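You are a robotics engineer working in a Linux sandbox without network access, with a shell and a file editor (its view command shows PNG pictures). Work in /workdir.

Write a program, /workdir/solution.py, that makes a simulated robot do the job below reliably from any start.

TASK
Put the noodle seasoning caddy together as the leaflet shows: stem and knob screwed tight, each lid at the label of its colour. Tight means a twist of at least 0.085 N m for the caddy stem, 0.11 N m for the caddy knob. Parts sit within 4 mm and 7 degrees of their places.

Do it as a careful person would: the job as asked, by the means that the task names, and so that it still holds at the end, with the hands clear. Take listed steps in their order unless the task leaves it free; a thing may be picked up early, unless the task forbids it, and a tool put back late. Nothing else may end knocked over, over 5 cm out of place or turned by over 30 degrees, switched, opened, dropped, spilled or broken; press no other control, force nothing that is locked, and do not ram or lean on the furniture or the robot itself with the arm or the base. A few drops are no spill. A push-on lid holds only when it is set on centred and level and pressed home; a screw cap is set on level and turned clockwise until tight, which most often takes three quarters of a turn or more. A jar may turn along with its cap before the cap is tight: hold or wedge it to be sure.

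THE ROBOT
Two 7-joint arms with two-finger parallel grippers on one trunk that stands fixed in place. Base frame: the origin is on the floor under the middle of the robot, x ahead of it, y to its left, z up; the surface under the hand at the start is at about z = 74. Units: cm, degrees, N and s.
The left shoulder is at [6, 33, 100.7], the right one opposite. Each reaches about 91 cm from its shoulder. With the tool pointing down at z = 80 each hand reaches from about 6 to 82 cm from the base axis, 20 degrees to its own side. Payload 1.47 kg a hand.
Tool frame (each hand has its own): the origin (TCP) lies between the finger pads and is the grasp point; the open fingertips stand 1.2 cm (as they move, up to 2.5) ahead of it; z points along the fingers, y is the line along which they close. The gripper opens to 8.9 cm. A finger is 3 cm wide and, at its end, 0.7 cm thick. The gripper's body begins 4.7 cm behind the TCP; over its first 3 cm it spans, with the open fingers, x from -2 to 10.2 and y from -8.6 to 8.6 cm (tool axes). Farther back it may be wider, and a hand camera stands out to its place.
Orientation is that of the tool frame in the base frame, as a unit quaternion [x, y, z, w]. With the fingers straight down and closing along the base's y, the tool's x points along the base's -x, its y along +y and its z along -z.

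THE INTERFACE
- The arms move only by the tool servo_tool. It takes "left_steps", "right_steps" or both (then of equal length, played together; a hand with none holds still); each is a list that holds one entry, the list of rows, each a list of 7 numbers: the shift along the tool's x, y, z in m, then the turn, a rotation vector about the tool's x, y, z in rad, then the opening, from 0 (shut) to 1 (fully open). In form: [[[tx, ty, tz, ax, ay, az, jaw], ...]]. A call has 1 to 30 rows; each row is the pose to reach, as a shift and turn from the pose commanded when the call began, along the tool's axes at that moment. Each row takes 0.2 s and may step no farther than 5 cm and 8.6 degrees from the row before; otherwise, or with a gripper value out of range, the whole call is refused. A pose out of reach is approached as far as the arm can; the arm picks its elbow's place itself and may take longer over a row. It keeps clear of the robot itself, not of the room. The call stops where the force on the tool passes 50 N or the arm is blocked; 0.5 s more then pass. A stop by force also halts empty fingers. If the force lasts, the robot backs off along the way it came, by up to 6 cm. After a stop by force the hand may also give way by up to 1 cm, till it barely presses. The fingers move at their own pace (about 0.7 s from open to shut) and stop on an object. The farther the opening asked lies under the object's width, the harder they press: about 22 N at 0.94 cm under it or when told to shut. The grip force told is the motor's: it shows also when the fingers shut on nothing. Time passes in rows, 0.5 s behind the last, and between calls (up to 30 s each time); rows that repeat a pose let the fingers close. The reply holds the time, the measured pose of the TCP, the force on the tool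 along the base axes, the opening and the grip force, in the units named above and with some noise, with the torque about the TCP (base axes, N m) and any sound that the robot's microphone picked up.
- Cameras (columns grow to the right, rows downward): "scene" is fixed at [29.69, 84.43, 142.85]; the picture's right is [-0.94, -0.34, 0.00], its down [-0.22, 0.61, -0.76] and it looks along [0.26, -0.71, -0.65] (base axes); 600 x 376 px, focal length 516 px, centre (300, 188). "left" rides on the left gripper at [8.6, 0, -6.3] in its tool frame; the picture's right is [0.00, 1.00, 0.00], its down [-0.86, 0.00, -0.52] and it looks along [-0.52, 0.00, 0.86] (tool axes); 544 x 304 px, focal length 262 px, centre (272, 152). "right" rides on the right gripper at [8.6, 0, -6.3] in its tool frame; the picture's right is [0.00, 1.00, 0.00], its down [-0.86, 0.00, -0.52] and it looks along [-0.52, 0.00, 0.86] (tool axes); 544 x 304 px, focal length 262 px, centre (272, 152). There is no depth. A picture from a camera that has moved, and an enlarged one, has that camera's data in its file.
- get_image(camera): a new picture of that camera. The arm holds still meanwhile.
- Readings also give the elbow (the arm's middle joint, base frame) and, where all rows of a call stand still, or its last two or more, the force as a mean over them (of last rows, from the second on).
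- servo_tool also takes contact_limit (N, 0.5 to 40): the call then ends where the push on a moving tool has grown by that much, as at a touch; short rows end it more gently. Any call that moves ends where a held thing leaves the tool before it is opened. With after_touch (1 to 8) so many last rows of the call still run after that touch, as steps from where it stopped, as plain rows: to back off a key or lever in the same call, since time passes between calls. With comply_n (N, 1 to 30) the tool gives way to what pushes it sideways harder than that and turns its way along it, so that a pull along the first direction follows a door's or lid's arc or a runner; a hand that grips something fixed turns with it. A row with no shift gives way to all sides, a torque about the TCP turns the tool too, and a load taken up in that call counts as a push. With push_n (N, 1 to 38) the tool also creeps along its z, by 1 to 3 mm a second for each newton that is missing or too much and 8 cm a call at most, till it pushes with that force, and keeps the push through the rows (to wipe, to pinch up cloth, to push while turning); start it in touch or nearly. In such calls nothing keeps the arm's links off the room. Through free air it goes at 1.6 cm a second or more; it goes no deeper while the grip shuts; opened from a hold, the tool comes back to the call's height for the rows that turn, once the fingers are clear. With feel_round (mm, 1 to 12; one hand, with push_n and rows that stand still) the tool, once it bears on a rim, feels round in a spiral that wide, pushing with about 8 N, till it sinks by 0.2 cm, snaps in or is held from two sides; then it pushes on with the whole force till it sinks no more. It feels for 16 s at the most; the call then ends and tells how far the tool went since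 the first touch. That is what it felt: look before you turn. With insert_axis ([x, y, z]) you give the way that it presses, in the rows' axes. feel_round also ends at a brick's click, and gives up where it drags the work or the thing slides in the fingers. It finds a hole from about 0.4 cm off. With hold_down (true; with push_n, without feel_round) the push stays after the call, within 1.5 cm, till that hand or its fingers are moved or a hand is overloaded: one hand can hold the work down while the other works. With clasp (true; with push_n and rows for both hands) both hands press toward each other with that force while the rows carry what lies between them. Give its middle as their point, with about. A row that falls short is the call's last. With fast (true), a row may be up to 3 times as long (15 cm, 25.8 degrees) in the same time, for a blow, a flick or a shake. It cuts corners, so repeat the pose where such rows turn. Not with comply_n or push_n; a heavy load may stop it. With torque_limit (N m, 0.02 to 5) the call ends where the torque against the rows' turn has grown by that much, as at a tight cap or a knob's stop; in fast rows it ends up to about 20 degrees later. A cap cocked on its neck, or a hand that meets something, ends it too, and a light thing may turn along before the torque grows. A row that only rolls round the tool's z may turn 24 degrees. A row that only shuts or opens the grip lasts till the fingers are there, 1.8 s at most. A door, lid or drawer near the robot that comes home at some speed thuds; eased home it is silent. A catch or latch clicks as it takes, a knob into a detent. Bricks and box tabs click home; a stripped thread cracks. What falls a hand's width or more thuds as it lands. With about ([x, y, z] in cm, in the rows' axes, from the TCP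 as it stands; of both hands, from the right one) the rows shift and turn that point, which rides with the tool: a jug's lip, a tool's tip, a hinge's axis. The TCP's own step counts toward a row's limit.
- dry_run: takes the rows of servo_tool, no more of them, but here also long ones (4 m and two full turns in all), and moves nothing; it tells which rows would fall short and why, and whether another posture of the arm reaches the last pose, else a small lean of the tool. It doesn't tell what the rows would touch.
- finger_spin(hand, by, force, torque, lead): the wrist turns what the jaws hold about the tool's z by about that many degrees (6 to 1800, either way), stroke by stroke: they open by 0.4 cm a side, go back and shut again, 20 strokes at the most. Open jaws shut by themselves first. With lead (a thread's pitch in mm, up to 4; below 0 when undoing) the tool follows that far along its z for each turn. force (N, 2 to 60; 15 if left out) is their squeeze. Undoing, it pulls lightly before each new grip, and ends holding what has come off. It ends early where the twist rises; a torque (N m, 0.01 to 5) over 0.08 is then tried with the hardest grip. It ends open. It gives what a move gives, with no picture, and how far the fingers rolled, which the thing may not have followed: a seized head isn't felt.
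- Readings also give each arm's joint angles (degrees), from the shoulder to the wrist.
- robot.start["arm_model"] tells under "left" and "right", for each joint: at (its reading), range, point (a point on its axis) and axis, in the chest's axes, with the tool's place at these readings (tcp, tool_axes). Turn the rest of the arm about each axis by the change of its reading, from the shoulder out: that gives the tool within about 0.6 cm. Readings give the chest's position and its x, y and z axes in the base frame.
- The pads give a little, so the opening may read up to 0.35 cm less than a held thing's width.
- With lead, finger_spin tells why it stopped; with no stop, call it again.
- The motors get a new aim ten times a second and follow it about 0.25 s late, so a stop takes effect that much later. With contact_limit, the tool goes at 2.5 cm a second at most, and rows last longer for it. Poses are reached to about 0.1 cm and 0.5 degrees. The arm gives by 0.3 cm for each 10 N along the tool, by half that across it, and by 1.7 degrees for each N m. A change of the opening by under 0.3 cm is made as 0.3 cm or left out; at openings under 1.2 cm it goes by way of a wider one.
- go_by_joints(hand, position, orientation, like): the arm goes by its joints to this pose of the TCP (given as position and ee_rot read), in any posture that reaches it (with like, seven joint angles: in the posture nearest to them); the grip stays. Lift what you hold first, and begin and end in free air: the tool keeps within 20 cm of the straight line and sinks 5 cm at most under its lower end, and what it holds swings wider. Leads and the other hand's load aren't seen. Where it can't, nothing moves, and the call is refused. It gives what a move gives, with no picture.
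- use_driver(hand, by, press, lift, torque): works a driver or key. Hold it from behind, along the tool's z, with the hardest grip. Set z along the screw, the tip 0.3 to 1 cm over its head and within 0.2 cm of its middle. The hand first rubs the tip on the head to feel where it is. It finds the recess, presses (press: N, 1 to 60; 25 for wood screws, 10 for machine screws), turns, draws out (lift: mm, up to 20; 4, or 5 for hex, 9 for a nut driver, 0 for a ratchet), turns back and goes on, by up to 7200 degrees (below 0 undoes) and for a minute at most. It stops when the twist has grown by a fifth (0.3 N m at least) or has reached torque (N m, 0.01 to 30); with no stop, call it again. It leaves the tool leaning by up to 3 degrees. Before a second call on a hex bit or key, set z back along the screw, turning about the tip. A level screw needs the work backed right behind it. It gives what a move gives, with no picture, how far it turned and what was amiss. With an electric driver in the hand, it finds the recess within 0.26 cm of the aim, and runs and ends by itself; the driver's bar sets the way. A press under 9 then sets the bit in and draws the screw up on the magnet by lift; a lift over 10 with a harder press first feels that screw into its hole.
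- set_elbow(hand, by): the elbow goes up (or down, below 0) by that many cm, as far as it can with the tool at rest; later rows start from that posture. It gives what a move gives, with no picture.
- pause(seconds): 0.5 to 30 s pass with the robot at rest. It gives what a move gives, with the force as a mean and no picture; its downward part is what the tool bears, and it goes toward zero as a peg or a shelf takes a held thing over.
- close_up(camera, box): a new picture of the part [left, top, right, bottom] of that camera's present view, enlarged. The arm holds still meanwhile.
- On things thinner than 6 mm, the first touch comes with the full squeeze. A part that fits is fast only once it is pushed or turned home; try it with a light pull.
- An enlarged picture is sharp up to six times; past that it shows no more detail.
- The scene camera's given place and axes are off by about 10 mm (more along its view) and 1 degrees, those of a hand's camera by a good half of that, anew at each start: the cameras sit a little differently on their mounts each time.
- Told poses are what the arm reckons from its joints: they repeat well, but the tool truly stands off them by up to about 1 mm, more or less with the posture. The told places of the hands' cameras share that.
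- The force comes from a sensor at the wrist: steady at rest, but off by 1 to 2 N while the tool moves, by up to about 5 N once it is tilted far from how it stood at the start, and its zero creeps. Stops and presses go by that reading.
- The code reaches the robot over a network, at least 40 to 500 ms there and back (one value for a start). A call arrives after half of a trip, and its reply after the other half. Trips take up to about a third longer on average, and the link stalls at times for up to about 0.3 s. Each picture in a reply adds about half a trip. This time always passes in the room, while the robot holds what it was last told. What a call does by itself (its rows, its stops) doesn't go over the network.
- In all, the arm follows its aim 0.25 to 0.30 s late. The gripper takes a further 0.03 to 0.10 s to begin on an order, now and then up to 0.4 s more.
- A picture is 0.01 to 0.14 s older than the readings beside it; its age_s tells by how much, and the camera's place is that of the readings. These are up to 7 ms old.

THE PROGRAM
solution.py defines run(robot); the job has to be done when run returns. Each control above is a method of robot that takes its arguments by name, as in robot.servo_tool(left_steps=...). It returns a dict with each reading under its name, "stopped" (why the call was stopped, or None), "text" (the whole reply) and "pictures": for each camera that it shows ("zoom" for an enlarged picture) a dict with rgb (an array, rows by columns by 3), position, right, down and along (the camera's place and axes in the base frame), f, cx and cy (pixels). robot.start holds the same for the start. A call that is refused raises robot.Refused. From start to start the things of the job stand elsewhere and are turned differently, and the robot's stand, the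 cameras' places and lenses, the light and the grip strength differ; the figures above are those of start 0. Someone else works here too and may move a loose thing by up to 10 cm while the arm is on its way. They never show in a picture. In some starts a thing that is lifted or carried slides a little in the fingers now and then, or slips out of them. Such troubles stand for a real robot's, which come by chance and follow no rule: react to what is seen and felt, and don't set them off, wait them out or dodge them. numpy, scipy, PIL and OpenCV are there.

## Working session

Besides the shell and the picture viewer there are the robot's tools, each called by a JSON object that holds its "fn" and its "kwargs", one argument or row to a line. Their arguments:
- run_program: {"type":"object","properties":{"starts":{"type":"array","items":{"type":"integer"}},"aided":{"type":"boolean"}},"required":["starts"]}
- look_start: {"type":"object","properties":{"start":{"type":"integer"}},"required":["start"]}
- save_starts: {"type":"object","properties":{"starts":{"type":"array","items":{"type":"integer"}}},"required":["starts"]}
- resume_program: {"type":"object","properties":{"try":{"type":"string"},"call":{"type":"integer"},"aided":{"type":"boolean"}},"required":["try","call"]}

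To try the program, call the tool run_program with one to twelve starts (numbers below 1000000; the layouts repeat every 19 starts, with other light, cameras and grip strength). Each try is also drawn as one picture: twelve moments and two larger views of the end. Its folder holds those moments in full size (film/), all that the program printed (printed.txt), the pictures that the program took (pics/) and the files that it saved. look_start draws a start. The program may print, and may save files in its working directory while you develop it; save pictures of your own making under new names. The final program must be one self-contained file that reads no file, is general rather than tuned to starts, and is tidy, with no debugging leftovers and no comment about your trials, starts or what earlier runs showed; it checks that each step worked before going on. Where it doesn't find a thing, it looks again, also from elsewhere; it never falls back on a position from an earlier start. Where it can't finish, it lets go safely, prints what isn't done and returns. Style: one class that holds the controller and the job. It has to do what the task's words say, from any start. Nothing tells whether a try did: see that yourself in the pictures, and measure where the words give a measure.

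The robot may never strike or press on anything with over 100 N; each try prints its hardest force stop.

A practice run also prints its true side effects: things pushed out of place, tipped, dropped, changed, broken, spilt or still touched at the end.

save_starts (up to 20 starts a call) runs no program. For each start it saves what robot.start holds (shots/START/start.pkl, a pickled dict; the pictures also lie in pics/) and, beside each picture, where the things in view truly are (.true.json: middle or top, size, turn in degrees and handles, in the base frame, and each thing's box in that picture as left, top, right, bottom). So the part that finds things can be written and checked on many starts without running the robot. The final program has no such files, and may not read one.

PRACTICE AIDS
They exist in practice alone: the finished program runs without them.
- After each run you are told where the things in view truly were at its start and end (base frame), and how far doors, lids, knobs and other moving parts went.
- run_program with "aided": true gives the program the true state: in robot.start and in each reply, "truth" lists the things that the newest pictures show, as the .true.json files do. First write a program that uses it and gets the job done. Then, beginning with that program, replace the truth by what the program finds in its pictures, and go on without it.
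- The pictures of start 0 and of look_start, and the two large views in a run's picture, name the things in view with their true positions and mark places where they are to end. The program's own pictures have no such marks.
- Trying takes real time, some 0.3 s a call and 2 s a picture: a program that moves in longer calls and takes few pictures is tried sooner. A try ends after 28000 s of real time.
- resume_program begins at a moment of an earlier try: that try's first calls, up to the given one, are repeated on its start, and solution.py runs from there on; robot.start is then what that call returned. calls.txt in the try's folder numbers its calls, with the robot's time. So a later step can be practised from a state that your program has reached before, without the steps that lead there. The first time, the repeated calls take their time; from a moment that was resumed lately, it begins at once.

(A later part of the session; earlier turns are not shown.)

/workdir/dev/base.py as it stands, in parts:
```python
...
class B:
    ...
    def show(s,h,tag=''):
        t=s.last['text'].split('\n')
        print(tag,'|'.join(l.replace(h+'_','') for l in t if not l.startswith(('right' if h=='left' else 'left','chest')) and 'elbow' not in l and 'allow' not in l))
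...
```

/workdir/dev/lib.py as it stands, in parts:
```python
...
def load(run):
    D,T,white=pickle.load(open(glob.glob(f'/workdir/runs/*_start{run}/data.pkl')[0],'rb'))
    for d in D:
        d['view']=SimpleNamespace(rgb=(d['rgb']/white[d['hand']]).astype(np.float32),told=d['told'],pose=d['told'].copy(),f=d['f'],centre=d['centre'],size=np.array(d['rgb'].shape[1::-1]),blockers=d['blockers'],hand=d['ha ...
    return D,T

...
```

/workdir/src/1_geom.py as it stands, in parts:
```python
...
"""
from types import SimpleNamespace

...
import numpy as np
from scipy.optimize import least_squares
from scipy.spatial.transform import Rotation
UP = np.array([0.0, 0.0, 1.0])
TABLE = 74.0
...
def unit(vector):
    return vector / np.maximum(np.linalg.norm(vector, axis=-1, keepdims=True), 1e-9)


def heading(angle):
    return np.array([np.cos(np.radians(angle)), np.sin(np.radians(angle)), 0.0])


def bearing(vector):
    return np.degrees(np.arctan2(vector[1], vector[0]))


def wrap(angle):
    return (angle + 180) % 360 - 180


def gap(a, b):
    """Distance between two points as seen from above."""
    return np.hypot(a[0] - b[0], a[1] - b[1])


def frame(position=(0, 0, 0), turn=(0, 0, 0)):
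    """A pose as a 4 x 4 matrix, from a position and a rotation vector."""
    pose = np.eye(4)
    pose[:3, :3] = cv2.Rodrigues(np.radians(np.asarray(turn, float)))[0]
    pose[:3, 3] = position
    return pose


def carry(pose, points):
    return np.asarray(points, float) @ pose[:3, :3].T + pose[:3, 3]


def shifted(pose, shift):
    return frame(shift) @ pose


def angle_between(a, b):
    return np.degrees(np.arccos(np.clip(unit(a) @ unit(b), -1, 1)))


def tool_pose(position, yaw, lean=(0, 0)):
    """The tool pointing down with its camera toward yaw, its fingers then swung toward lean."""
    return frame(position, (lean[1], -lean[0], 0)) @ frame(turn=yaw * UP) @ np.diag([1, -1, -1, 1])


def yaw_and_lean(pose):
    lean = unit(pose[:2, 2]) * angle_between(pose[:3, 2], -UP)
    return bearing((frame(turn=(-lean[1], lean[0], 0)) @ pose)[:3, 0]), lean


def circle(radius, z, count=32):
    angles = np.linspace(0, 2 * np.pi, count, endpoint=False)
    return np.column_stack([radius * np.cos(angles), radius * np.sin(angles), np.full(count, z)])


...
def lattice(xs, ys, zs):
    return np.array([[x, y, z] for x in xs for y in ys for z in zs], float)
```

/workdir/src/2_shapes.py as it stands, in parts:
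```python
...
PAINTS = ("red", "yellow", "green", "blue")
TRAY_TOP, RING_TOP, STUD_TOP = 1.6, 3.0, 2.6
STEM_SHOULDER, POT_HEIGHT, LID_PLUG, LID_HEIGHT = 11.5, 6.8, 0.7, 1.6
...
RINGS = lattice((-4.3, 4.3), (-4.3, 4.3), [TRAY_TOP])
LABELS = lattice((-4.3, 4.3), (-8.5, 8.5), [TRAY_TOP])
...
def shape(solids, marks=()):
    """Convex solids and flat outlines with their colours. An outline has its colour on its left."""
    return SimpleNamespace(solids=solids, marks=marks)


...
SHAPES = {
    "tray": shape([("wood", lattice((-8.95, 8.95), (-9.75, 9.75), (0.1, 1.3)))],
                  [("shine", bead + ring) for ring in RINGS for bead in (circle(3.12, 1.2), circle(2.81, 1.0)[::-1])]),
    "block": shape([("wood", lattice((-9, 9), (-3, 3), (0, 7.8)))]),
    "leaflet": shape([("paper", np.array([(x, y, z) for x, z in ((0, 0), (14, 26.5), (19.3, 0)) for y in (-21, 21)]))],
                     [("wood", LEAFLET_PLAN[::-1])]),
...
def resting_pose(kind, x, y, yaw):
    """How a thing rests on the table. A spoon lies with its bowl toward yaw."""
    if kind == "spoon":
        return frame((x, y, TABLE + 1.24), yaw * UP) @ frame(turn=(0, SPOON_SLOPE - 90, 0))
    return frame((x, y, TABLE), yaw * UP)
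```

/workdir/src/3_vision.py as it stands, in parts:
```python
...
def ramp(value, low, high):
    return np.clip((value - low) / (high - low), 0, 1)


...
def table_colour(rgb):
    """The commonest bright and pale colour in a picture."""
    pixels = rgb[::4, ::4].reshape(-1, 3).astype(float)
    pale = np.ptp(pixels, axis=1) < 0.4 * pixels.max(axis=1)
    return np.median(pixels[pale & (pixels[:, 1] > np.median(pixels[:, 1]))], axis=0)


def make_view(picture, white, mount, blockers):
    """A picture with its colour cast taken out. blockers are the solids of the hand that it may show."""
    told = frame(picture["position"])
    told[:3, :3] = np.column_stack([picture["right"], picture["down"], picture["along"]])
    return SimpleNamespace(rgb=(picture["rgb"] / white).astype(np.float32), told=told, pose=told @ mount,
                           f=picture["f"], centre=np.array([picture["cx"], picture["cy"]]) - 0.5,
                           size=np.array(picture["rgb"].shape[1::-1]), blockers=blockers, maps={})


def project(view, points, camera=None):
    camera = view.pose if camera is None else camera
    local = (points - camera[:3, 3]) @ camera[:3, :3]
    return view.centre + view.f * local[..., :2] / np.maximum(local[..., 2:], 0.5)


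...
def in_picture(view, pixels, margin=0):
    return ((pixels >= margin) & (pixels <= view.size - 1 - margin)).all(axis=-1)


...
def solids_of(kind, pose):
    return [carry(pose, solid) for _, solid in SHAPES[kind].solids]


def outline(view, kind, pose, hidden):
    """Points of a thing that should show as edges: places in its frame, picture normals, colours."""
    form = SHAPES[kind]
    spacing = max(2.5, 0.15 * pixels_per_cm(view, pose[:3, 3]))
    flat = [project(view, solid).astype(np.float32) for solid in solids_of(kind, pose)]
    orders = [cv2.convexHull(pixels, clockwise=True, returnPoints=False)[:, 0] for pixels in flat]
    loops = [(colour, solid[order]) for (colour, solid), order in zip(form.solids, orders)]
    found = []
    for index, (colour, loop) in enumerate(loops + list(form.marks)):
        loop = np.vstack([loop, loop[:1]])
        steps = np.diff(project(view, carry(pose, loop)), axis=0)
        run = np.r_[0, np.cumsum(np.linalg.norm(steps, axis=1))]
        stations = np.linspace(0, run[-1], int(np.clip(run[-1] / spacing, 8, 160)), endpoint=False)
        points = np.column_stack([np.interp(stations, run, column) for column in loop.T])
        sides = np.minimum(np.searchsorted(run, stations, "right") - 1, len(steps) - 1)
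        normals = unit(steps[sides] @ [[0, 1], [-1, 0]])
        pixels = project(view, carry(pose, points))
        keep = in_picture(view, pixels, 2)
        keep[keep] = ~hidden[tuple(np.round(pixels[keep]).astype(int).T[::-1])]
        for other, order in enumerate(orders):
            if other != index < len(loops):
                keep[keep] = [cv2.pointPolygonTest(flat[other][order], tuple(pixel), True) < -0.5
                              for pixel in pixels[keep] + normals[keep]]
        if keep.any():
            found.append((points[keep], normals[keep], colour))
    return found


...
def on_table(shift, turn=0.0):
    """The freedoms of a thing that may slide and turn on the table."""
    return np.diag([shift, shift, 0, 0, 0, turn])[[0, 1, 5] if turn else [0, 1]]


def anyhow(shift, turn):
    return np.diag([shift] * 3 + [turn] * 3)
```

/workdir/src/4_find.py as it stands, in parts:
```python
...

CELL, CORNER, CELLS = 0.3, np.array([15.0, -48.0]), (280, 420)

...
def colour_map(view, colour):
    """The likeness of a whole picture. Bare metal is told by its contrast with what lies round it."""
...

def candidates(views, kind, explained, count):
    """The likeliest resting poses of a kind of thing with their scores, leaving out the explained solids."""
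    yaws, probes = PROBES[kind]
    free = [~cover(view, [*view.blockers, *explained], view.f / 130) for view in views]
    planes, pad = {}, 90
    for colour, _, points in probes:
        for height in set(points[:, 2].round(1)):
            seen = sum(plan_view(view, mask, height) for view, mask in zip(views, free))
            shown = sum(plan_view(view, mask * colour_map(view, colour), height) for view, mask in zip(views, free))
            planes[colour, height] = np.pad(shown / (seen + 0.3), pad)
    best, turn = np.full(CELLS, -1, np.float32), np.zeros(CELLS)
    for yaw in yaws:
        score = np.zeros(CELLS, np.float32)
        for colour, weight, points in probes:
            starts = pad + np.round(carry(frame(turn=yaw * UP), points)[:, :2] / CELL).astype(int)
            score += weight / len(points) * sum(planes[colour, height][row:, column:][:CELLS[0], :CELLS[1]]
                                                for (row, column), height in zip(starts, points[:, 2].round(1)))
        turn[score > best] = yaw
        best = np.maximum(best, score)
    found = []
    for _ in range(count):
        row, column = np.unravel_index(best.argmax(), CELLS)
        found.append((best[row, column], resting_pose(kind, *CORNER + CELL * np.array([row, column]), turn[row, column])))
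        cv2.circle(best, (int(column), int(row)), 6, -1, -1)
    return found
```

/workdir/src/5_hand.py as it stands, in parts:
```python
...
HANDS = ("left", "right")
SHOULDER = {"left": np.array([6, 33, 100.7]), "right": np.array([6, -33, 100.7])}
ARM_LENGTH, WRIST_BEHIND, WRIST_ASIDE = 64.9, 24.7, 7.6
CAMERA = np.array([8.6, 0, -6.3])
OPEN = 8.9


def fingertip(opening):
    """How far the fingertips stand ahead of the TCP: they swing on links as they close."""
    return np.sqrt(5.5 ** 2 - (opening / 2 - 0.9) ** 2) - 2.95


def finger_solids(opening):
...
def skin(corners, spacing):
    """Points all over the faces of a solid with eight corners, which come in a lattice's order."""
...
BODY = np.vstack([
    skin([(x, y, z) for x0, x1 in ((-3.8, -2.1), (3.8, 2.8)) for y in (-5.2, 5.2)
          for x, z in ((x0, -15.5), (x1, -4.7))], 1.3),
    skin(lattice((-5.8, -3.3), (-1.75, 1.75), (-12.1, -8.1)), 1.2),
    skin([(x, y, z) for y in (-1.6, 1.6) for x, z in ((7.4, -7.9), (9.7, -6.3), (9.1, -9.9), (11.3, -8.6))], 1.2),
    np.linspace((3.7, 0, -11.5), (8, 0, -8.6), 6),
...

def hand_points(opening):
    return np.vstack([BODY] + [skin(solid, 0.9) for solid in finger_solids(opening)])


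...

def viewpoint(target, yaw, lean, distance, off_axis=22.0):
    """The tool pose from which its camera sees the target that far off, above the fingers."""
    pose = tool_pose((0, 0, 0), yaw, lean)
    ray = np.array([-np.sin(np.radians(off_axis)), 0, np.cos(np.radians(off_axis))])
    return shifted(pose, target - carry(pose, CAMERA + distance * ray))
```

```bash
cd /workdir; cat dev/e2.py | cut -c1-260 | head -60; grep -n "spin\|rose\|rolled" runs/00[45]_start0/printed.txt | cut -c1-330 | head -12; grep -n -i "feel\|felt\|sank\|spiral" runs/007_start0/printed.txt | cut -c1-500 | head -4
```

```text
def run(robot):
    b=B(robot);T={t['name']:np.array(t['centre']) for t in robot.start['truth']}
    b.go('right',[35,-40,106],120)
    tr=T['caddy tray'];k=0
    for yaw,d,t in((-170,32,(0,0)),(-110,30,(0,0)),(-30,34,(0,0)),(40,28,(0,0)),(120,33,(0,0)),(100,33,(20,0)),(0,35,(0,-20)),(-90,36,(25,0))):
        b.go('left',viewpose(tr,yaw,d,t),yaw,t);b.call('pause',seconds=.5)
        b.pic('left',f'tray{k}');b.zoom('left',tr,11,f'trayz{k}');k+=1
    for nm,X,r,yaws in(('stem',T['caddy stem'],7.5,(-170,)),('knob',T['caddy knob'],2.8,(-170,)),('pot',np.array([42.4,40.8,77.4]),5,(-170,)),('lid',T['yellow pot lid'],3.5,(-170,)),('spoon',np.array([44.3,-2.2,75]),3.5,(-170,))):
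        for j,(t,d,off) in enumerate((((25,0),26,0),((0,0),24,20))):
            yaw=yaws[0]
            p=viewpose(X,yaw,d,t,off);
            b.go('left',[*b.pose('left')[0][:2],98],b.yaw['left'],t)
            b.go('left',[*p[:2],98],yaw,t);b.go('left',p,yaw,t);b.call('pause',seconds=.5)
            b.pic('left',f'{nm}{j}');b.zoom('left',X,r,f'{nm}z{j}')
    S=T['caddy stem']
    b.go('left',[*b.pose('left')[0][:2],98],-120)
    b.go('left',[*S[:2],95],-120,w=4);b.go('left',[*S[:2],85],step=2)
    b.jaw('left',0);b.show('left','grip');b.pic('left','held0')
    b.go('left',[*S[:2],95],step=2);b.go('left',[*tr[:2],89.5],step=3);b.pic('left','held1')
    b.go('left',[*tr[:2],86],step=.15,contact_limit=4);b.show('left','down');b.pic('left','held2')
    print(b.true('stem'))
    b.call('servo_tool',left_steps=[[[0,0,0,0,0,0,0]]*5],push_n=8,feel_round=3);b.show('left','feel');b.pic('left')
    print(b.true('stem'))
    for i in range(3):
        b.call('finger_spin',hand='left',by=1080,force=15,torque=.1,lead=1);b.show('left','spin');b.pic('left');print(b.true('stem'),b.true('tray'))
runs/004_start0/printed.txt:7:spin clock: 233.1|position: [52.75, 23.5, 86.66]|ee_rot: [-0.493, 0.87, 0.004, -0.002]|ft_force: [0.2, -0.3, -0.1]|mean force: [0.24, -0.31, -0.1]|moment: [0.04, 0.03, -0.01]|opening: 2.48|grasp_force: 0.1|joint angles: [5.5, 9.1, 6.2, 123.5, -1.6, 47.9, -108.2]|fingers rolled: 1080.0|strokes: 7
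runs/004_start0/printed.txt:9:STOP finger_spin the twist at the wrist rose to the torque asked for
runs/004_start0/printed.txt:10:spin clock: 288.4|position: [52.6, 23.52, 86.49]|ee_rot: [0.871, -0.492, -0.003, -0.002]|ft_force: [0.4, 0.1, -0.1]|mean force: [0.33, 0.04, -0.2]|moment: [-0.02, 0.06, -0.01]|opening: 2.48|grasp_force: 0.1|joint angles: [5.1, 8.9, 6.7, 124.0, -1.9, 47.4, -45.9]|fingers rolled: 693.0|strokes: 6|sto
runs/004_start0/printed.txt:12:STOP finger_spin the twist at the wrist rose to the torque asked for
runs/004_start0/printed.txt:13:spin clock: 300.2|position: [52.61, 23.5, 86.48]|ee_rot: [0.867, -0.499, -0.003, -0.002]|ft_force: [0.0, 0.5, -0.2]|mean force: [-0.02, 0.39, -0.22]|moment: [-0.08, -0.01, 0.0]|opening: 2.48|grasp_force: 0.0|joint angles: [5.0, 9.0, 6.8, 124.0, -1.9, 47.5, -46.8]|fingers rolled: 1.0|strokes: 2|stop
runs/005_start0/printed.txt:15:spin [52.55, 23.38, 91.17] yaw -170.5 [-0.22 -0.13] F [0.1, 0.1, -0.1] M [-0.03, 0.02, 0.0] w 5.25 0.1 {'fingers rolled': 970.0, 'strokes': 6}
runs/005_start0/printed.txt:17:spin [52.6, 23.39, 90.86] yaw -161.0 [-0.17 -0.38] F [0.1, 0.3, -0.1] M [-0.04, 0.02, 0.01] w 5.32 0.1 {'fingers rolled': 890.0, 'strokes': 6}
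23:feel [47.53, 26.83, 83.21] yaw 145.9 [0.07 0.22] F [0.0, 0.3, 0.3] M [-0.02, 0.05, 0.0] w 5.28 21.6 {'stopped': 'stopped in row 4 (left hand): it sank and bears again, or is held from', 'the left tool went since the first touch': [-0.15, -0.01, -1.27]}
```

```bash
cd /workdir; python - <<'EOF'
s=open('src/5_hand.py').read()
i=s.index('def hand_points'); j=s.index('def viewpoint')
s=s[:i]+'''def finger_points(*openings):
    """Points on the fingers at these openings, densest at their tips."""
    solids = [solid for opening in openings for solid in finger_solids(opening)]
    tips = [lattice(np.linspace(-1.65, 1.65, 12), side * (opening / 2 + np.array([0, 0.35, 0.7])), [fingertip(opening)])
            for opening in openings for side in (-1, 1)]
    return np.vstack([skin(solid, 1.1) for solid in solids] + tips)


def dot(a, b):
    return (a * b).sum(axis=-1, keepdims=True)


def spare_reach(hand, poses):
    """How much farther the arm could stretch with the tool at these poses."""
    along = poses[..., :3, 2]
    line = poses[..., :3, 3] - WRIST_BEHIND * along - SHOULDER[hand]
    aside = np.linalg.norm(np.cross(line, along), axis=-1) - WRIST_ASIDE
    return UPPER_ARM + FOREARM - np.hypot(aside, dot(line, along)[..., 0])


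def within_reach(hand, poses, spare=0.4):
    """The poses, drawn level toward the shoulder as far as that is needed to reach them."""
    poses = poses.copy()
    for _ in range(8):
        inward = unit((SHOULDER[hand] - poses[..., :3, 3] + WRIST_BEHIND * poses[..., :3, 2]) * (1, 1, 0))
        poses[..., :3, 3] += np.maximum(spare - spare_reach(hand, poses), 0)[..., None] * inward
    return poses


def posture(hand, poses):
    """Roughly how the arm stands at these poses with its elbow up.

    roll is the camera's direction, counted from straight away from the forearm: the joint ends near
    180. bend is the angle between forearm and tool, below 0 where the wrist would have to flip over.
    """
    across, closing, along, tcp = (poses[..., :3, column] for column in range(4))
    heel = tcp - WRIST_BEHIND * along
    forearm = unit(heel - SHOULDER[hand])
    for _ in range(4):
        ahead = unit(forearm - dot(forearm, along) * along)
        wrist = heel - WRIST_ASIDE * ahead
        line = wrist - SHOULDER[hand]
        length = np.sqrt(dot(line, line))
        corner = np.arccos(((FOREARM ** 2 + length ** 2 - UPPER_ARM ** 2) / (2 * FOREARM * length)).clip(-1, 1))
        dip = corner + np.radians(ELBOW_KINK) - np.arcsin(line[..., 2:] / length)
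        outward = unit(line * (1, 1, 0))
        forearm = outward * np.cos(dip) - UP * np.sin(dip)
    bend = np.degrees(np.arccos(dot(forearm, along).clip(-1, 1))) * np.sign(dot(ahead, outward) + 0.05)
    roll = np.degrees(np.arctan2(dot(ahead, closing), dot(ahead, across)))
    return SimpleNamespace(roll=roll[..., 0], bend=bend[..., 0], outward=outward,
                           joints=np.stack([heel, wrist, wrist - 10 * forearm], axis=-2))


'''+s[j:]
s=s.replace("ARM_LENGTH, WRIST_BEHIND, WRIST_ASIDE = 64.9, 24.7, 7.6","UPPER_ARM, FOREARM, ELBOW_KINK, WRIST_BEHIND, WRIST_ASIDE = 29.7, 35.2, 12.6, 24.7, 7.6")
open('src/5_hand.py','w').write(s)
EOF
python -c "
import sys;sys.path.insert(0,'dev')
from lib import *
for s in (1,5):
  D,T=load(s)
  for d in D[4:18]:
    p=posture(d['hand'],d['tool']);print(d['hand'][0],d['q'][2],d['q'][4:],round(float(p.bend)),round(float(p.roll)),end=' | ')
print(len(finger_points(4,2.5)),len(BODY))
"
```

```text
l -4.9 [-0.1, 73.0, -146.9] 73 -147 | l 12.8 [21.5, 76.0, -113.2] 77 -115 | l 3.9 [-1.5, 89.1, -25.8] 89 -27 | l 37.1 [28.9, 34.5, -3.0] 31 17 | l -19.5 [-19.4, 81.0, 110.2] 83 113 | l -9.3 [0.7, 66.9, 147.4] 67 148 | l 6.9 [13.4, 71.4, 69.5] 72 68 | r 0.6 [0.3, 66.6, -0.2] 67 0 | r -2.6 [0.6, 58.0, -0.5] 58 0 | r 0.1 [-0.1, 64.5, -0.1] 65 0 | r 2.7 [1.2, 57.1, -0.8] 57 0 | r 3.5 [-0.3, 72.3, 147.6] 73 -147 | r 1.2 [-16.0, 72.0, 104.4] 72 -104 | r 1.0 [-0.5, 90.9, 26.7] 91 -26 | l -9.1 [-6.6, 80.6, -137.1] 80 -144 | l 3.8 [23.6, 79.4, -127.2] 79 -126 | l 0.6 [0.1, 82.2, -24.6] 83 -24 | l 2.9 [6.7, 64.9, 11.1] 65 9 | l 1.9 [-21.0, 85.0, 123.3] 86 124 | l 3.7 [2.7, 72.7, 143.8] 73 146 | l 24.2 [24.3, 76.4, 48.2] 73 58 | r 0.7 [0.3, 60.9, -0.2] 61 0 | r -1.8 [0.6, 59.6, -0.3] 60 0 | r 1.0 [-0.7, 66.6, 0.4] 67 0 | r 1.4 [0.5, 56.2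, -0.1] 56 0 | r 13.1 [2.9, 70.6, 144.1] 71 -147 | r 11.5 [-15.7, 68.5, 106.3] 69 -106 | r 0.4 [-0.3, 82.4, 26.3] 83 -26 | 936 638
```

```bash
cd /workdir; cat > src/6_plan.py <<'EOF'
# ---------------------------------------------------------------- choosing grips

MARGINS = np.array([0.0, 0.1, 0.25, 0.5, 0.8, 1.2, 1.8])
FINE, FINE_CORNER, FINE_CELLS = 0.1, np.array([0.0, -65.0]), (1150, 1500)
SPINS = np.array([frame(turn=angle * UP) for angle in range(0, 360, 10)])
BALL = np.vstack([circle(7 * np.cos(dip), -7 * np.sin(dip), 12) for dip in (0, 0.5, 1.0, 1.4)])

# For each part that stands: its width, and the heights at which the fingertips may take it, best first.
STANDING_GRIPS = {"stem": (1.6, [8.6]), "knob": (3.6, [1.0]), "pot": (5.4, [3.4, 4.4, 5.3]),
                  **dict.fromkeys(PAINTS, (5.5, [0.6]))}


def columns(thing):
    """Convex pieces that between them hold a thing."""
    if thing.kind == "leaflet":
        return [carry(thing.pose, lattice((0.53 * z - 0.8, 19.3), (-21, 21), [z])) for z in range(1, 28)]
    return solids_of(thing.kind, thing.pose) + [carry(thing.pose, loop) for _, loop in SHAPES[thing.kind].marks]


def skyline(pieces):
    """For each margin, a map of the height under which a point comes that close to one of the pieces."""
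    maps = np.full((len(MARGINS) - 1, *FINE_CELLS), TABLE + 0.1, np.float32)
    for piece in sorted(pieces, key=lambda piece: piece[:, 2].max()):
        hull = cv2.convexHull(np.round((piece[:, :2] - FINE_CORNER) / FINE)[:, ::-1].astype(np.int32))
        for heights, margin in zip(maps, MARGINS[1:]):
            cv2.fillConvexPoly(heights, hull, piece[:, 2].max() + margin)
            cv2.polylines(heights, [hull], True, piece[:, 2].max() + margin, int(2 * margin / FINE))
    return maps


def clearance(sky, points):
    """The widest margin that each set of points keeps. What is clear also has a clear way straight up."""
    cells = np.round((points[..., :2] - FINE_CORNER) / FINE).astype(int).clip(0, np.array(FINE_CELLS) - 1)
    return MARGINS[(sky[:, cells[..., 0], cells[..., 1]] < points[..., 2]).all(axis=-1).sum(axis=0)]


def carry_all(poses, points):
    return points @ poses[:, :3, :3].transpose(0, 2, 1) + poses[:, None, :3, 3]


def hand_clearance(hand, poses, fingers, sky):
    wrist = (posture(hand, poses).joints[:, :, None] + BALL).reshape(len(poses), -1, 3)
    return clearance(sky, np.hstack([carry_all(poses, fingers), carry_all(poses, BODY) - 0.5 * UP, wrist]))


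def merits(hand, poses, fingers, sky):
    """How good these tool poses are, by the room round the hand and the ease of the arm; 0 is unfit."""
    arm, spare = posture(hand, poses), spare_reach(hand, poses)
    near = dot(arm.joints[:, 1] - SHOULDER[hand], arm.outward)[:, 0] < 16
    able = (spare > 0.8) & (abs(arm.roll) < 158) & (arm.bend > 20) & ~near
    ease = (1 - 0.3 * ramp(abs(arm.roll), 110, 160) - 0.02 * abs(arm.roll) / 160
            - 0.2 * ramp(spare, 2.5, 0.8) - 0.3 * ramp(arm.bend, 40, 20))
    result = np.zeros(len(poses))
    if able.any():
        result[able] = ease[able] * np.sqrt(np.minimum(hand_clearance(hand, poses[able], fingers, sky), 1.2) / 1.2)
    return result


def pinch(point, width, lean, turn=0, side=0):
    """The tool with the ends of its pads at a point, its fingers swung toward +x by lean."""
    pose = frame(turn=(side, 0, 0)) @ tool_pose((0, 0, 0), turn, (lean, 0))
    toward_lower_corner = -np.sign(pose[2, 0]) * min(abs(lean) / 22, 0.9)
    return shifted(pose, point - carry(pose, (toward_lower_corner, 0, fingertip(width))))


def grip(pose, width, opening, worth, seats=True, short=0.0):
    """A way to hold a part. seats: it can be put in its place so, and is then let go that far short."""
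    return SimpleNamespace(pose=pose, width=width, opening=opening, worth=worth, seats=seats, short=short,
                           fingers=finger_points(opening, width))


def standing_grips(kind):
    width, heights = STANDING_GRIPS[kind]
    return [grip(pinch((height + 0.012 * abs(lean)) * UP, width, lean), width, width + slack,
                 1 - 0.008 * abs(lean) - 0.08 * rank - 0.15 * (slack < 2), lean == 0 or kind not in ("stem", "knob"))
            for rank, height in enumerate(heights) for lean in (0, 8, -8, 16, -16, 26, -26) for slack in (2.2, 1.0)]


def spoon_grips():
    """A spoon that is taken with the hand leaning well over can be turned upright; other grips only move it."""
    ways = [(-1.2, 2.5, lean, 0, side) for lean in (40, 50, 32) for side in (0, 8, -8)]
    ways += [(x, width, lean, turn, side) for x, width in ((-0.9, 2.5), (2.8, 0.3)) for turn in (0, 180)
             for lean in (0, 12, -12, 25, -25, -40) for side in (0, 10, -10, 19, -19)]
    lying, grips = np.linalg.inv(resting_pose("spoon", 0, 0, 0)), []
    for x, width, lean, turn, side in ways:
        for slack in (1.8, 0.9):
            pose = pinch(np.array([x, 0, TABLE]), width, lean, turn, side)
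            pose = lying @ shifted(pose, (TABLE + 0.25 - carry(pose, finger_points(width + slack, width))[:, 2].min()) * UP)
            seats = lean > 30
            worth = 1 - 0.01 * abs(side) - 0.005 * abs(lean - 40 * seats) - 0.15 * (slack < 1) - 0.3 * (width < 1)
            short = 0.2 - carry(pose, finger_points(width + slack, width))[:, 2].min()
            grips.append(grip(pose, width, width + slack, worth, seats, short))
    return grips


GRIPS = {kind: sorted(spoon_grips() if kind == "spoon" else standing_grips(kind), key=lambda way: -way.worth)
         for kind in (*STANDING_GRIPS, "spoon")}


def ways_to_take(kind, pose):
    """The poses that a part could as well be said to have: one that stands may be taken from any side."""
    return pose[None] if kind == "spoon" else pose @ SPINS
EOF
cat > src/7_robot.py <<'EOF'
# ---------------------------------------------------------------- the job

class CaddyBuilder:
    """The controller and the job. A step that goes wrong raises RuntimeError and is begun anew."""

    def __init__(self, robot):
        self.robot = robot
        self.readings = dict(robot.start)
        self.jaw = dict.fromkeys(HANDS, OPEN)
        self.mount = {hand: np.eye(4) for hand in HANDS}
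        self.white = {hand: table_colour(robot.start["pictures"][hand]["rgb"]) for hand in HANDS}
        self.parked = set()
        self.tray = None
        self.loose = []
        self.seats = []
        self.safe_ground = None
        self.load = None

    # ---- controls

    def call(self, control, **arguments):
        reply = getattr(self.robot, control)(**arguments)
        self.readings.update(reply)
        return reply

    def tool(self, hand):
        pose = frame(self.readings[hand + "_position"])
        pose[:3, :3] = Rotation.from_quat(self.readings[hand + "_ee_rot"]).as_matrix()
        return pose

    def servo(self, hand, poses, **limits):
        """Plays these poses as rows, and gives the reason if the call is stopped."""
        steps = np.linalg.inv(self.tool(hand)) @ np.array(poses)
        rows = np.column_stack([steps[:, :3, 3] / 100, Rotation.from_matrix(steps[:, :3, :3]).as_rotvec(),
                                np.full(len(steps), self.jaw[hand] / OPEN)])
        self.parked.discard(hand)
        stopped = self.call("servo_tool", **{hand + "_steps": [rows.tolist()]}, **limits)["stopped"]
        if self.load and self.readings[hand + "_opening"] < 0.5 * self.load.way.width - 0.02:
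            raise RuntimeError(f"the {self.load.thing.kind} has left the fingers")
        return stopped

    def set_jaw(self, hand, opening):
        self.jaw[hand] = float(np.clip(opening, 0, OPEN))
        self.servo(hand, [self.tool(hand)] * 2)
        return self.readings[hand + "_opening"]

    def stations(self, hand, goal):
        """The tool's pose and the goal as rows of x, y, z, yaw and lean, the yaw unwound for the wrist."""
        roll = MIRROR[hand] * self.readings[hand + "_joint angles"][6]
        rows = []
        for pose in (self.tool(hand), goal):
            yaw, lean = yaw_and_lean(pose)
            arm = posture(hand, pose)
            stays = not rows or abs(wrap(yaw - rows[0][3])) < 12
            unwound = bearing(arm.outward) + (roll if stays else arm.roll)
            rows.append([*pose[:3, 3], unwound + wrap(yaw - unwound), *lean])
        return np.array(rows)

    def follow(self, hand, start, end, stride=4.0, **limits):
        """Goes straight from one station to another, starting and ending gently."""
        step = end - start
        length = max(np.linalg.norm(step[:3]) / stride, (abs(step[3]) + np.linalg.norm(step[4:])) / 8)
        calls = int(length / 23) + 1
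        share = np.linspace(0, 1, int(1.25 * length / calls) + 2)[1:]
        share -= 0.2 * np.sin(2 * np.pi * share) / (2 * np.pi)
        for index in range(calls):
            stopped = self.servo(hand, station_poses(hand, start + np.outer((index + share) / calls, step)), **limits)
            if stopped:
                return stopped
        return None

    def move(self, hand, goal, stride=4.0):
        stopped = self.follow(hand, *self.stations(hand, goal), stride)
        if stopped:
            raise RuntimeError(f"the {hand} hand was {stopped}")

    def rise(self, hand, height, stride=4.0):
        self.move(hand, shifted(self.tool(hand), height * UP), stride)

    def settle(self, hand, goal, point=(0, 0, 0)):
        """Moves to a pose nearby, till a point that rides with the tool is exactly in its place."""
        for _ in range(3):
            self.move(hand, goal, 2.0)
            if np.linalg.norm(carry(self.tool(hand), point) - carry(goal, point)) < 0.05:
                return

    def feel_down(self, hand, depth, force):
        """Lowers the tool that far at most. Tells whether it touched something."""
        goal = shifted(self.tool(hand), -depth * UP)
        return bool(self.follow(hand, *self.stations(hand, goal), 0.35, contact_limit=force))

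    def jump(self, hand, goal):
        """Goes by the joints, high over the table, and ends with the elbow up."""
        if self.tool(hand)[2, 3] < HIGH - 1:
            self.rise(hand, HIGH - self.tool(hand)[2, 3])
        arm = posture(hand, goal)
        like = [-MIRROR[hand] * bearing(arm.outward), 10, 0, 100, 0, 70, MIRROR[hand] * arm.roll]
        self.parked.discard(hand)
        stopped = self.call("go_by_joints", hand=hand, position=goal[:3, 3].tolist(), like=np.array(like).tolist(),
                            orientation=Rotation.from_matrix(goal[:3, :3]).as_quat().tolist())["stopped"]
        if stopped:
            raise RuntimeError(f"the {hand} hand was {stopped}")

    def park(self, hand):
        if hand not in self.parked:
            self.jump(hand, PARKS[hand])
            self.set_jaw(hand, 2.0)
            self.parked.add(hand)

    def raise_elbow(self, hand):
        """An elbow that has drifted sideways could meet a wall, and cramps the wrist."""
        elbow = self.readings[hand + "_elbow"] - SHOULDER[hand]
        if abs(np.cross(posture(hand, self.tool(hand)).outward, elbow)[2]) > 5:
            self.call("set_elbow", hand=hand, by=15)

    def travel(self, hand, goal):
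        """Goes up as far as is needed to clear everything, across, and down to the goal."""
        self.park(OTHER[hand])
        sky, fingers = self.room(hand, slack=2.0), finger_points(self.readings[hand + "_opening"], self.jaw[hand])
        ends = self.stations(hand, goal)
        for level in np.arange(ends[:, 2].min(), 120, 1.5):
            raised = np.maximum(ends, np.where(np.arange(6) == 2, level, -np.inf))
            poses = station_poses(hand, np.linspace(*raised, 50))
            room = hand_clearance(hand, poses, fingers, sky)
            if self.load:
                cargo = np.vstack(solids_of(self.load.thing.kind, self.load.pose))
                room = np.minimum(room, clearance(sky, carry_all(poses, cargo) - 0.8 * UP))
            if room.min() == MARGINS[-1]:
                break
        else:
            raise RuntimeError(f"the {hand} hand has no free way")
        for start, end in ((ends[0], raised[0]), raised, (raised[1], ends[1])):
            if abs(end - start).max() > 0.05:
                stopped = self.follow(hand, start, end)
                if stopped:
                    raise RuntimeError(f"the {hand} hand was {stopped}")
                self.raise_elbow(hand)
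        if angle_between(self.tool(hand)[:3, 0], goal[:3, 0]) > 3 or gap(self.tool(hand)[:, 3], goal[:, 3]) > 1:
            raise RuntimeError(f"the {hand} hand fell short")

    def look(self, hand, at=None, radius=None):
        """A picture from the hand's camera, enlarged round a point if one is given."""
        tool = self.tool(hand)
        blockers = [carry(tool, solid) for solid in finger_solids(self.readings[hand + "_opening"])]
        if at is None:
            picture = self.call("get_image", camera=hand)["pictures"][hand]
        else:
            wide = self.robot.start["pictures"][hand]
            x, y, z = carry(np.linalg.inv(tool @ LENS @ self.mount[hand]), at)
            size = np.array(wide["rgb"].shape[1::-1])
            half = size / 2 * np.clip(2 * radius * wide["f"] / z / size[1], 1 / 6, 1)
            middle = np.clip(wide["f"] * np.array([x, y]) / z + (wide["cx"], wide["cy"]), half, size - half)
            box = np.r_[middle - half, middle + half].round().astype(int).tolist()
            picture = self.call("close_up", camera=hand, box=box)["pictures"]["zoom"]
        return make_view(picture, hand, self.white[hand], self.mount[hand], blockers)

EOF
python - <<'EOF'
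s=open('src/5_hand.py').read()
s=s.replace('''CAMERA = np.array([8.6, 0, -6.3])
OPEN = 8.9
''','''OTHER, MIRROR = {"left": "right", "right": "left"}, {"left": 1, "right": -1}
LENS = frame((8.6, 0, -6.3), (0, -31.2, 0)) @ frame(turn=90 * UP)
OPEN, HIGH = 8.9, 106.0
PARKS = {"left": tool_pose((28, 56, 110), 45), "right": tool_pose((28, -34, 110), 0)}
PARK_ROOM = {"left": ((0, 42), (49, 84)), "right": ((0, 41), (-64, -27))}
''').replace("carry(pose, CAMERA + distance * ray)","carry(pose, LENS[:3, 3] + distance * ray)")
s=s.replace('''def posture(''','''def station_poses(hand, stations):
    """The tool poses, kept within reach, for rows of x, y, z, yaw and lean."""
    return within_reach(hand, np.array([tool_pose(row[:3], row[3], row[4:]) for row in stations]))


def posture(''')
open('src/5_hand.py','w').write(s)
s=open('src/3_vision.py').read()
s=s.replace("def make_view(picture, white,","def make_view(picture, hand, white,").replace("blockers=blockers, maps={})","blockers=blockers, hand=hand, maps={})")
open('src/3_vision.py','w').write(s)
s=open('src/4_find.py').read()
s=s.replace("shown / (seen + 0.3)","shown / (seen + 0.7)")
s=s.replace("def candidates(views, kind, explained, count):","def candidates(views, kind, explained, count, doubt=0):")
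s=s.replace('''leaving out the explained solids."""''','''leaving out the explained solids.

    doubt is taken off the scores, cell by cell.
    """''')
s=s.replace("    found = []\n    for _ in range(count):","    best -= doubt\n    found = []\n    for _ in range(count):")
s+='''

def outside(places):
    """How far each cell lies outside the area that these places span."""
    away = np.ones(CELLS, np.uint8)
    cv2.fillConvexPoly(away, cv2.convexHull(((np.array(places)[:, :2] - CORNER) / CELL)[:, ::-1].astype(np.int32)), 0)
    return CELL * cv2.distanceTransform(away, cv2.DIST_L2, 5)


def thing_at(kind, pose):
    return SimpleNamespace(kind=kind, pose=pose)


def hiders_of(thing, things):
    """The solids of the other things that reach high enough to hide some of this one."""
    bottom = min(solid[:, 2].min() for solid in solids_of(thing.kind, thing.pose))
    return [solid for other in things if other is not thing for solid in solids_of(other.kind, other.pose)
            if solid[:, 2].max() > bottom + 1.0]


def find_all(views, kinds, known):
    """Finds one thing for each of the kinds, the plainest first, so that each explains its part of the views."""
    found = []
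    for kind in sorted(kinds, key=PLAINEST.index):
        explained = [solid for thing in known + found for solid in solids_of(thing.kind, thing.pose)]
        doubt = 0
        if kind in ("knob", "stem", "spoon") and explained:
            doubt = 0.6 * ramp(outside(np.vstack(explained)), 8, 30)
        freedoms = on_table(0.4, {"spoon": 5, "tray": 2, "block": 2, "leaflet": 1}.get(kind, 0))
        guesses = candidates(views, kind, explained, 4, doubt)
        fits = [(score, fit(views, kind, pose, freedoms, explained))
                for score, pose in guesses if score > max(0.2, 0.65 * guesses[0][0])]
        score, best = max(fits, key=lambda pair: pair[0] * pair[1].support, default=(0, None))
        if best and best.support > 0.3:
            found.append(thing_at(kind, best.pose))
    return found


def label_colours(views, tray):
    """The paint of the label beside each ring."""
    votes = np.zeros((len(LABELS), len(PAINTS)))
    for view in views:
        for index, label in enumerate(LABELS):
            pixels = project(view, carry(tray, label + lattice(np.linspace(-3, 3, 15), (-0.5, 0, 0.5), [0])))
            if in_picture(view, pixels).all():
                columns, rows = pixels.round().astype(int).T
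                votes[index] += [colour_map(view, paint)[rows, columns].mean() for paint in PAINTS]
    return [PAINTS[index] for index in linear_sum_assignment(votes, maximize=True)[1]]


def camera_mount(views, things, others):
    """How a hand's camera really sits, from views of the same things from many sides; None if they disagree."""
    mount = np.eye(4)
    for shift in (1.0, 0.3):
        matches = []
        for view in views:
            view.pose = view.told @ mount
            for index, thing in enumerate(things):
                hiders = hiders_of(thing, others)
                rough = fit([view], thing.kind, thing.pose, on_table(shift, 2 * (thing.kind == "tray")), hiders)
                fine = fit([view], thing.kind, rough.pose, anyhow(0.3, 1), hiders)
                matches += [(index, *match) for match in fine.matches if fine.support > 0.5]

        def misses(values):
            mount, moves = frame(values[:3], values[3:6]), values[7:].reshape(-1, 3)
            poses = [shifted(thing.pose, (x, y, values[6])) @ frame(turn=turn * UP)
                     for thing, (x, y, turn) in zip(things, moves)]
            return np.concatenate([values[:6], values[6:7] * 30, moves.ravel() * 0.3] + [
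                dot(project(view, carry(poses[index], points), view.told @ mount) - seen, normals)[:, 0]
                for index, view, points, normals, seen in matches])

        result = least_squares(misses, np.zeros(7 + 3 * len(things)), loss="cauchy", f_scale=0.5)
        mount = frame(result.x[:3], result.x[3:6])
    agreed = len({id(match[1]) for match in matches}) >= len(views) - 1 and np.percentile(abs(result.fun), 90) < 1.2
    return mount if agreed else None


'''
s=s.replace("CELL, CORNER, CELLS =",'PLAINEST = ("tray", "leaflet", "block", *PAINTS, "pot", "knob", "stem", "spoon")\nCELL, CORNER, CELLS =')
open('src/4_find.py','w').write(s)
s=open('src/1_geom.py').read()
s=s.replace("import least_squares","import least_squares, linear_sum_assignment")
s=s.replace('''def heading(''','''def dot(a, b):
    return (a * b).sum(axis=-1, keepdims=True)


def heading(''')
open('src/1_geom.py','w').write(s)
s=open('src/5_hand.py').read()
s=s.replace('''def dot(a, b):
    return (a * b).sum(axis=-1, keepdims=True)


''','')
open('src/5_hand.py','w').write(s)
EOF
cat > src/8_look.py <<'EOF'
    # ---- knowing where things are

    def things(self):
        """Everything on the table, the parts that are in their places included."""
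        placed = [seat for seat in self.seats if seat.filled]
        return [self.tray] * bool(self.tray) + self.loose + placed

    def room(self, hand, *without, slack=0.0):
        """The skyline that a hand has to clear: the things, the parked hand, and a wall that may stand at the right."""
        things = self.things()
        wall = min([-33] + [thing.pose[1, 3] for thing in things]) - 12 - slack
        xs, ys = PARK_ROOM[OTHER[hand]]
        fences = [lattice((0, 114), (-64, wall), [200]),
                  lattice(np.add(xs, (0, -slack)), np.add(ys, (slack, -slack)), [200])]
        return skyline(fences + [piece for thing in things if not any(thing is other for other in without)
                                 for piece in columns(thing)])

    def place_tray(self, pose):
        self.tray.pose = pose
        for seat in self.seats:
            seat.pose = pose @ seat.place

    def sweep(self, shift):
        """Pictures of the whole table from above."""
        views = []
        for hand in ("right", "left"):
            self.park(OTHER[hand])
            for x, y in SURVEY[hand] + np.array(shift):
                yaw = bearing(np.array([x, y, 0]) - SHOULDER[hand])
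                self.jump(hand, within_reach(hand, tool_pose((x, y, 110), yaw, 28 * heading(yaw)[:2]), 1.5))
                if self.jaw[hand] < OPEN:
                    self.set_jaw(hand, OPEN)
                views.append(self.look(hand))
        return views

    def recognise(self, views):
        """Renews the list of things from these views, and gives the kinds that they don't show."""
        for view in views:
            view.pose = view.told @ self.mount[view.hand]
        trays = find_all(views, ["tray"], [])
        if not trays:
            return ["tray"]
        pose = trays[0].pose
        if self.tray and pose[:3, 0] @ self.tray.pose[:3, 0] < 0:
            pose = pose @ frame(turn=180 * UP)
        self.tray, self.loose = trays[0], []
        self.place_tray(pose)
        wanted = Counter(["leaflet", "block", *PARTS]) - Counter(seat.kind for seat in self.seats if seat.filled)
        self.loose = find_all(views, wanted.elements(), self.things())
        return list((wanted - Counter(thing.kind for thing in self.loose)).elements())

    def survey(self):
        """Finds all things anew, looking from other places too if some are missing."""
        views = []
        for shift in ((0, 0), (-7, -9), (-5, 9)):
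            views += self.sweep(shift)
            if not self.recognise(views):
                break
        if not self.tray:
            raise RuntimeError("the tray isn't to be seen")
        return views

    def calibrate(self, hand):
        """Measures how the hand's camera sits, on the tray or on the lids, whichever lies better for it."""
        marks = [thing for thing in self.things() if thing.kind in (PAINTS if hand == "right" else ["tray"])]
        target = min(marks or [self.tray], key=lambda thing: gap(thing.pose[:, 3], (46, -5)))
        middle, outward = target.pose[:3, 3] + 1.5 * UP, bearing(target.pose[:3, 3] - SHOULDER[hand])
        views = []
        for roll, distance, lean, way in CALIBRATION:
            pose = viewpoint(middle, outward + roll, lean * heading(outward + way)[:2], distance)
            self.travel(hand, within_reach(hand, pose, 1.0))
            views.append(self.look(hand, middle, 10.5))
        marks = [thing for thing in marks + [target] * (not marks) if gap(thing.pose[:, 3], middle) < 14]
        mount = camera_mount(views, marks, self.things())
        if mount is None:
            raise RuntimeError(f"the {hand} camera's views don't agree")
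        self.mount[hand] = mount

    def lay_out_seats(self, views):
        """The places of all parts, in the leaflet's order."""
        rings = list(zip(RINGS, label_colours(views, self.tray.pose)))
        places = [("stem", TRAY_TOP * UP), ("knob", (TRAY_TOP + STEM_SHOULDER) * UP)]
        places += [("pot", ring) for ring, _ in rings]
        places += [(paint, ring + (POT_HEIGHT - LID_PLUG) * UP) for ring, paint in rings]
        places += [("spoon", ring + (POT_HEIGHT - LID_PLUG + LID_HEIGHT) * UP) for ring, _ in rings]
        self.seats = [SimpleNamespace(kind=kind, place=frame(place), filled=False) for kind, place in places]
        self.place_tray(self.tray.pose)

    def refit(self, thing, views, shift):
        """Corrects a thing's pose from these views, and tells whether they show it."""
        hiders = hiders_of(thing, self.things())
        if self.load:
            hiders += solids_of(self.load.thing.kind, self.tool(self.load.hand) @ self.load.pose)
        turn = {"spoon": 8, "tray": 5, "block": 3, "leaflet": 1}.get(thing.kind, 0) * shift
        result = fit(views, thing.kind, thing.pose, on_table(shift, turn), hiders)
        if thing.kind == "spoon" and len(views) > 1:
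            tilt = [[0, 0, 0.15, 0, 0, 0], [0, 0, 0, *3 * thing.pose[:3, 1]]]
            result = fit(views, "spoon", result.pose, np.vstack([on_table(0.15, 2), tilt]), hiders)
        if result.support < 0.4:
            return False
        if thing is self.tray:
            self.place_tray(result.pose)
        else:
            thing.pose = result.pose
        return True

    def inspect(self, thing):
        """Looks closely at a thing from the two sides from which it shows best."""
        points = np.array([solid.mean(axis=0) for solid in solids_of(thing.kind, thing.pose)])
        middle = points.mean(axis=0)
        hand = min(HANDS, key=lambda hand: gap(middle, SHOULDER[hand]) - 4 * (hand not in self.parked))
        outward = heading(bearing(middle - SHOULDER[hand]))[:2]
        poses = np.array([viewpoint(middle, yaw, lean * heading(yaw)[:2] + reach * outward, 27)
                          for yaw in range(0, 360, 30) for lean in (0, 18) for reach in (0, 15, 30)])
        sky, lenses = self.room(hand, thing), (poses @ LENS)[:, :3, 3]
        rays = points[:, None] + np.linspace(0.05, 0.7, 30)[:, None] * (lenses[:, None, None] - points[:, None])
        worth = merits(hand, poses, finger_points(OPEN), self.room(hand)) * (0.02 + (clearance(sky, rays) > 0).mean(axis=1) ** 2)
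        views = []
        for _ in range(2):
            best = worth.argmax()
            self.travel(hand, poses[best])
            if self.jaw[hand] < 6:
                self.set_jaw(hand, OPEN)
            views.append(self.look(hand, middle, 6.5))
            worth *= 0.05 + ramp(np.linalg.norm(lenses - lenses[best], axis=1), 3, 16)
        if not self.refit(thing, views, 0.5):
            raise RuntimeError(f"the {thing.kind} isn't where it was")

EOF
python - <<'EOF'
s=open('src/5_hand.py').read()
s=s.replace('''PARK_ROOM =''','''SURVEY = {"left": ((44, 22), (72, 22), (72, 48), (44, 48)), "right": ((44, -20), (72, -20), (72, 2), (44, 2))}
# Views for measuring a camera: its roll and distance, and how far and which way the tool leans.
CALIBRATION = ((0, 32, 22, 0), (85, 35, 20, 90), (145, 32, 0, 0), (60, 40, 0, 0), (-30, 40, 0, 0), (-85, 32, 20, -90),
               (-145, 35, 0, 0))
PARK_ROOM =''')
open('src/5_hand.py','w').write(s)
s=open('src/2_shapes.py').read()
s=s.replace('''TRAY_TOP, RING_TOP''','''PARTS = ("stem", "knob", *["pot"] * 4, *PAINTS, *["spoon"] * 4)
TRAY_TOP, RING_TOP''')
open('src/2_shapes.py','w').write(s)
s=open('src/1_geom.py').read()
s=s.replace("from types","from collections import Counter\nfrom types")
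open('src/1_geom.py','w').write(s)
EOF
cat > dev/shim.py <<'EOF'

# ---- dev shim
import pickle,time,traceback
np.set_printoptions(precision=2,suppress=True,linewidth=200)
LOGF=open('log.txt','w');TRUTH={};VIEWS=[];B=[None]
def log(*a):
    print(f"[{B[0].readings['clock']:.0f}]",*a,file=LOGF,flush=True)
def kindof(n):
    for k in PAINTS+('tray','stem','knob','block','leaflet','spoon','pot'):
        if k in n:return k
def middle_of(kind,pose):
    return carry(pose,{'spoon':(0,0,-2.45),'leaflet':(9.65,0,13.3),'tray':(0,0,1.5),'block':(0,0,3.9),'stem':(0,0,6.25),'knob':(0,0,1.7),'pot':(0,0,3.4)}.get(kind,(0,0,.8)))
def true_err(kind,pose):
    c=middle_of(kind,pose);L=[np.array(t['centre']) for t in B[0].readings.get('truth',[]) if kindof(t['name'])==kind]
    return min((c-x for x in L),key=np.linalg.norm) if L else None
def wrap_method(name,after):
    f=getattr(CaddyBuilder,name)
    def g(self,*a,**k):
        r=f(self,*a,**k);after(self,r,*a,**k);return r
    setattr(CaddyBuilder,name,g)
MINY=[0]
def _call(self,r,control,**k):
    MINY[0]=min(MINY[0],self.readings['right_elbow'][1] if self.readings['clock']>12 else 0)
    odd=[l for l in r['text'].split('\n') if 'leant' in l or 'out of reach' in l or 'sound' in l or 'heard' in l]
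    if (r.get('stopped') and 'touch' not in r['stopped']) or odd: log('  call',control,r.get('stopped'),odd)
    for t in r.get('truth',[]):TRUTH[t['name'],tuple(t['centre'])]=t
wrap_method('call',_call)
def _look(self,v,hand,*a):
    VIEWS.append(dict(hand=hand,rgb=np.round(v.rgb*self.white[hand]).astype(np.uint8),told=v.told,pose=v.pose,f=v.f,centre=v.centre,blockers=v.blockers,tool=self.tool(hand),clock=self.readings['clock'],zoom=bool(a),
       things=[(t.kind,t.pose.copy()) for t in self.things()],load=self.load and (self.load.thing.kind,self.load.pose.copy())));v.n=len(VIEWS)-1
wrap_method('look',_look)
_fit=fit;LAST=[None]
def fit(*a,**k):
    LAST[0]=_fit(*a,**k);return LAST[0]
wrap_method('refit',lambda self,r,thing,views,shift:log('  refit',thing.kind,[v.n for v in views],r,f'{LAST[0].support:.2f}',thing.pose[:3,3],'axis',thing.pose[:3,2],'err',true_err(thing.kind,thing.pose)))
wrap_method('recognise',lambda self,r,views:log('recognise',[v.n for v in views][::7],'missing',r,' '.join(f"{t.kind}({t.pose[0,3]:.0f},{t.pose[1,3]:.0f})" for t in self.things() if not hasattr(t,'filled'))))
wrap_method('calibrate',lambda self,r,h:log('mount',h,self.mount[h][:3,3],Rotation.from_matrix(self.mount[h][:3,:3]).as_rotvec(degrees=True)))
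def dump(b):
    pickle.dump(dict(views=VIEWS,truth=list(TRUTH.values()),white=b.white,mount=b.mount,things=[(t.kind,t.pose) for t in b.things()],seats=[(s.kind,s.place,s.filled) for s in b.seats]),open('data.pkl','wb'))
    log('min right elbow y',MINY[0],'pictures',len(VIEWS))
EOF
cat > dev/e7.py <<'EOF'
def run(robot):
    b=B[0]=CaddyBuilder(robot)
    try:
        V=b.survey()
        for h in HANDS:b.calibrate(h)
        b.recognise(V);b.lay_out_seats(V);log([s.kind for s in b.seats[6:10]])
        for t in b.loose:
            if t.kind=='spoon':
                try:b.inspect(t)
                except RuntimeError as e:log('ERR',e)
    except Exception: log(traceback.format_exc())
    dump(b)
EOF
cat > mk.sh <<'EOF'
#!/bin/sh
cd /workdir; cat src/[1-9]_*.py "$@" > solution.py; python -c "import ast;ast.parse(open('solution.py').read())"
EOF
chmod +x mk.sh; ./mk.sh dev/shim.py dev/e7.py; time python -c "
import sys;sys.path.insert(0,'dev')
from lib import *
for g in GRIPS['spoon']:
  if g.seats:print(round(g.worth,2),g.opening,round(g.short,2),g.pose[:3,3],g.pose[:3,2])
"
```

```text
1.0 4.3 0.77 [1.66 0.   2.43] [-0.66  0.   -0.75]
0.96 4.3 1.03 [1.73 0.   2.08] [-0.75  0.   -0.66]
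0.95 4.3 0.39 [1.48 0.   2.83] [-0.52  0.   -0.86]
0.92 4.3 0.77 [ 1.92 -0.35  2.47] [-0.65  0.11 -0.75]
0.92 4.3 0.77 [1.92 0.35 2.47] [-0.65 -0.11 -0.75]
0.88 4.3 1.03 [ 1.99 -0.37  2.12] [-0.75  0.12 -0.65]
0.88 4.3 1.03 [1.99 0.37 2.12] [-0.75 -0.12 -0.65]
0.87 4.3 0.39 [ 1.76 -0.32  2.88] [-0.51  0.09 -0.86]
0.87 4.3 0.39 [1.76 0.32 2.88] [-0.51 -0.09 -0.86]
0.85 3.4 0.77 [1.66 0.   2.43] [-0.66  0.   -0.75]
0.81 3.4 1.03 [1.73 0.   2.08] [-0.75  0.   -0.66]
0.8 3.4 0.39 [1.48 0.   2.83] [-0.52  0.   -0.86]
0.77 3.4 0.77 [ 1.92 -0.35  2.47] [-0.65  0.11 -0.75]
0.77 3.4 0.77 [1.92 0.35 2.47] [-0.65 -0.11 -0.75]
0.73 3.4 1.03 [ 2.   -0.37  2.12] [-0.75  0.12 -0.65]
0.73 3.4 1.03 [2.   0.37 2.12] [-0.75 -0.12 -0.65]
0.72 3.4 0.39 [ 1.75 -0.32  2.88] [-0.51  0.09 -0.86]
0.72 3.4 0.39 [1.75 0.32 2.88] [-0.51 -0.09 -0.86]
real	0m2.700s
user	0m2.411s
sys	0m0.223s
```

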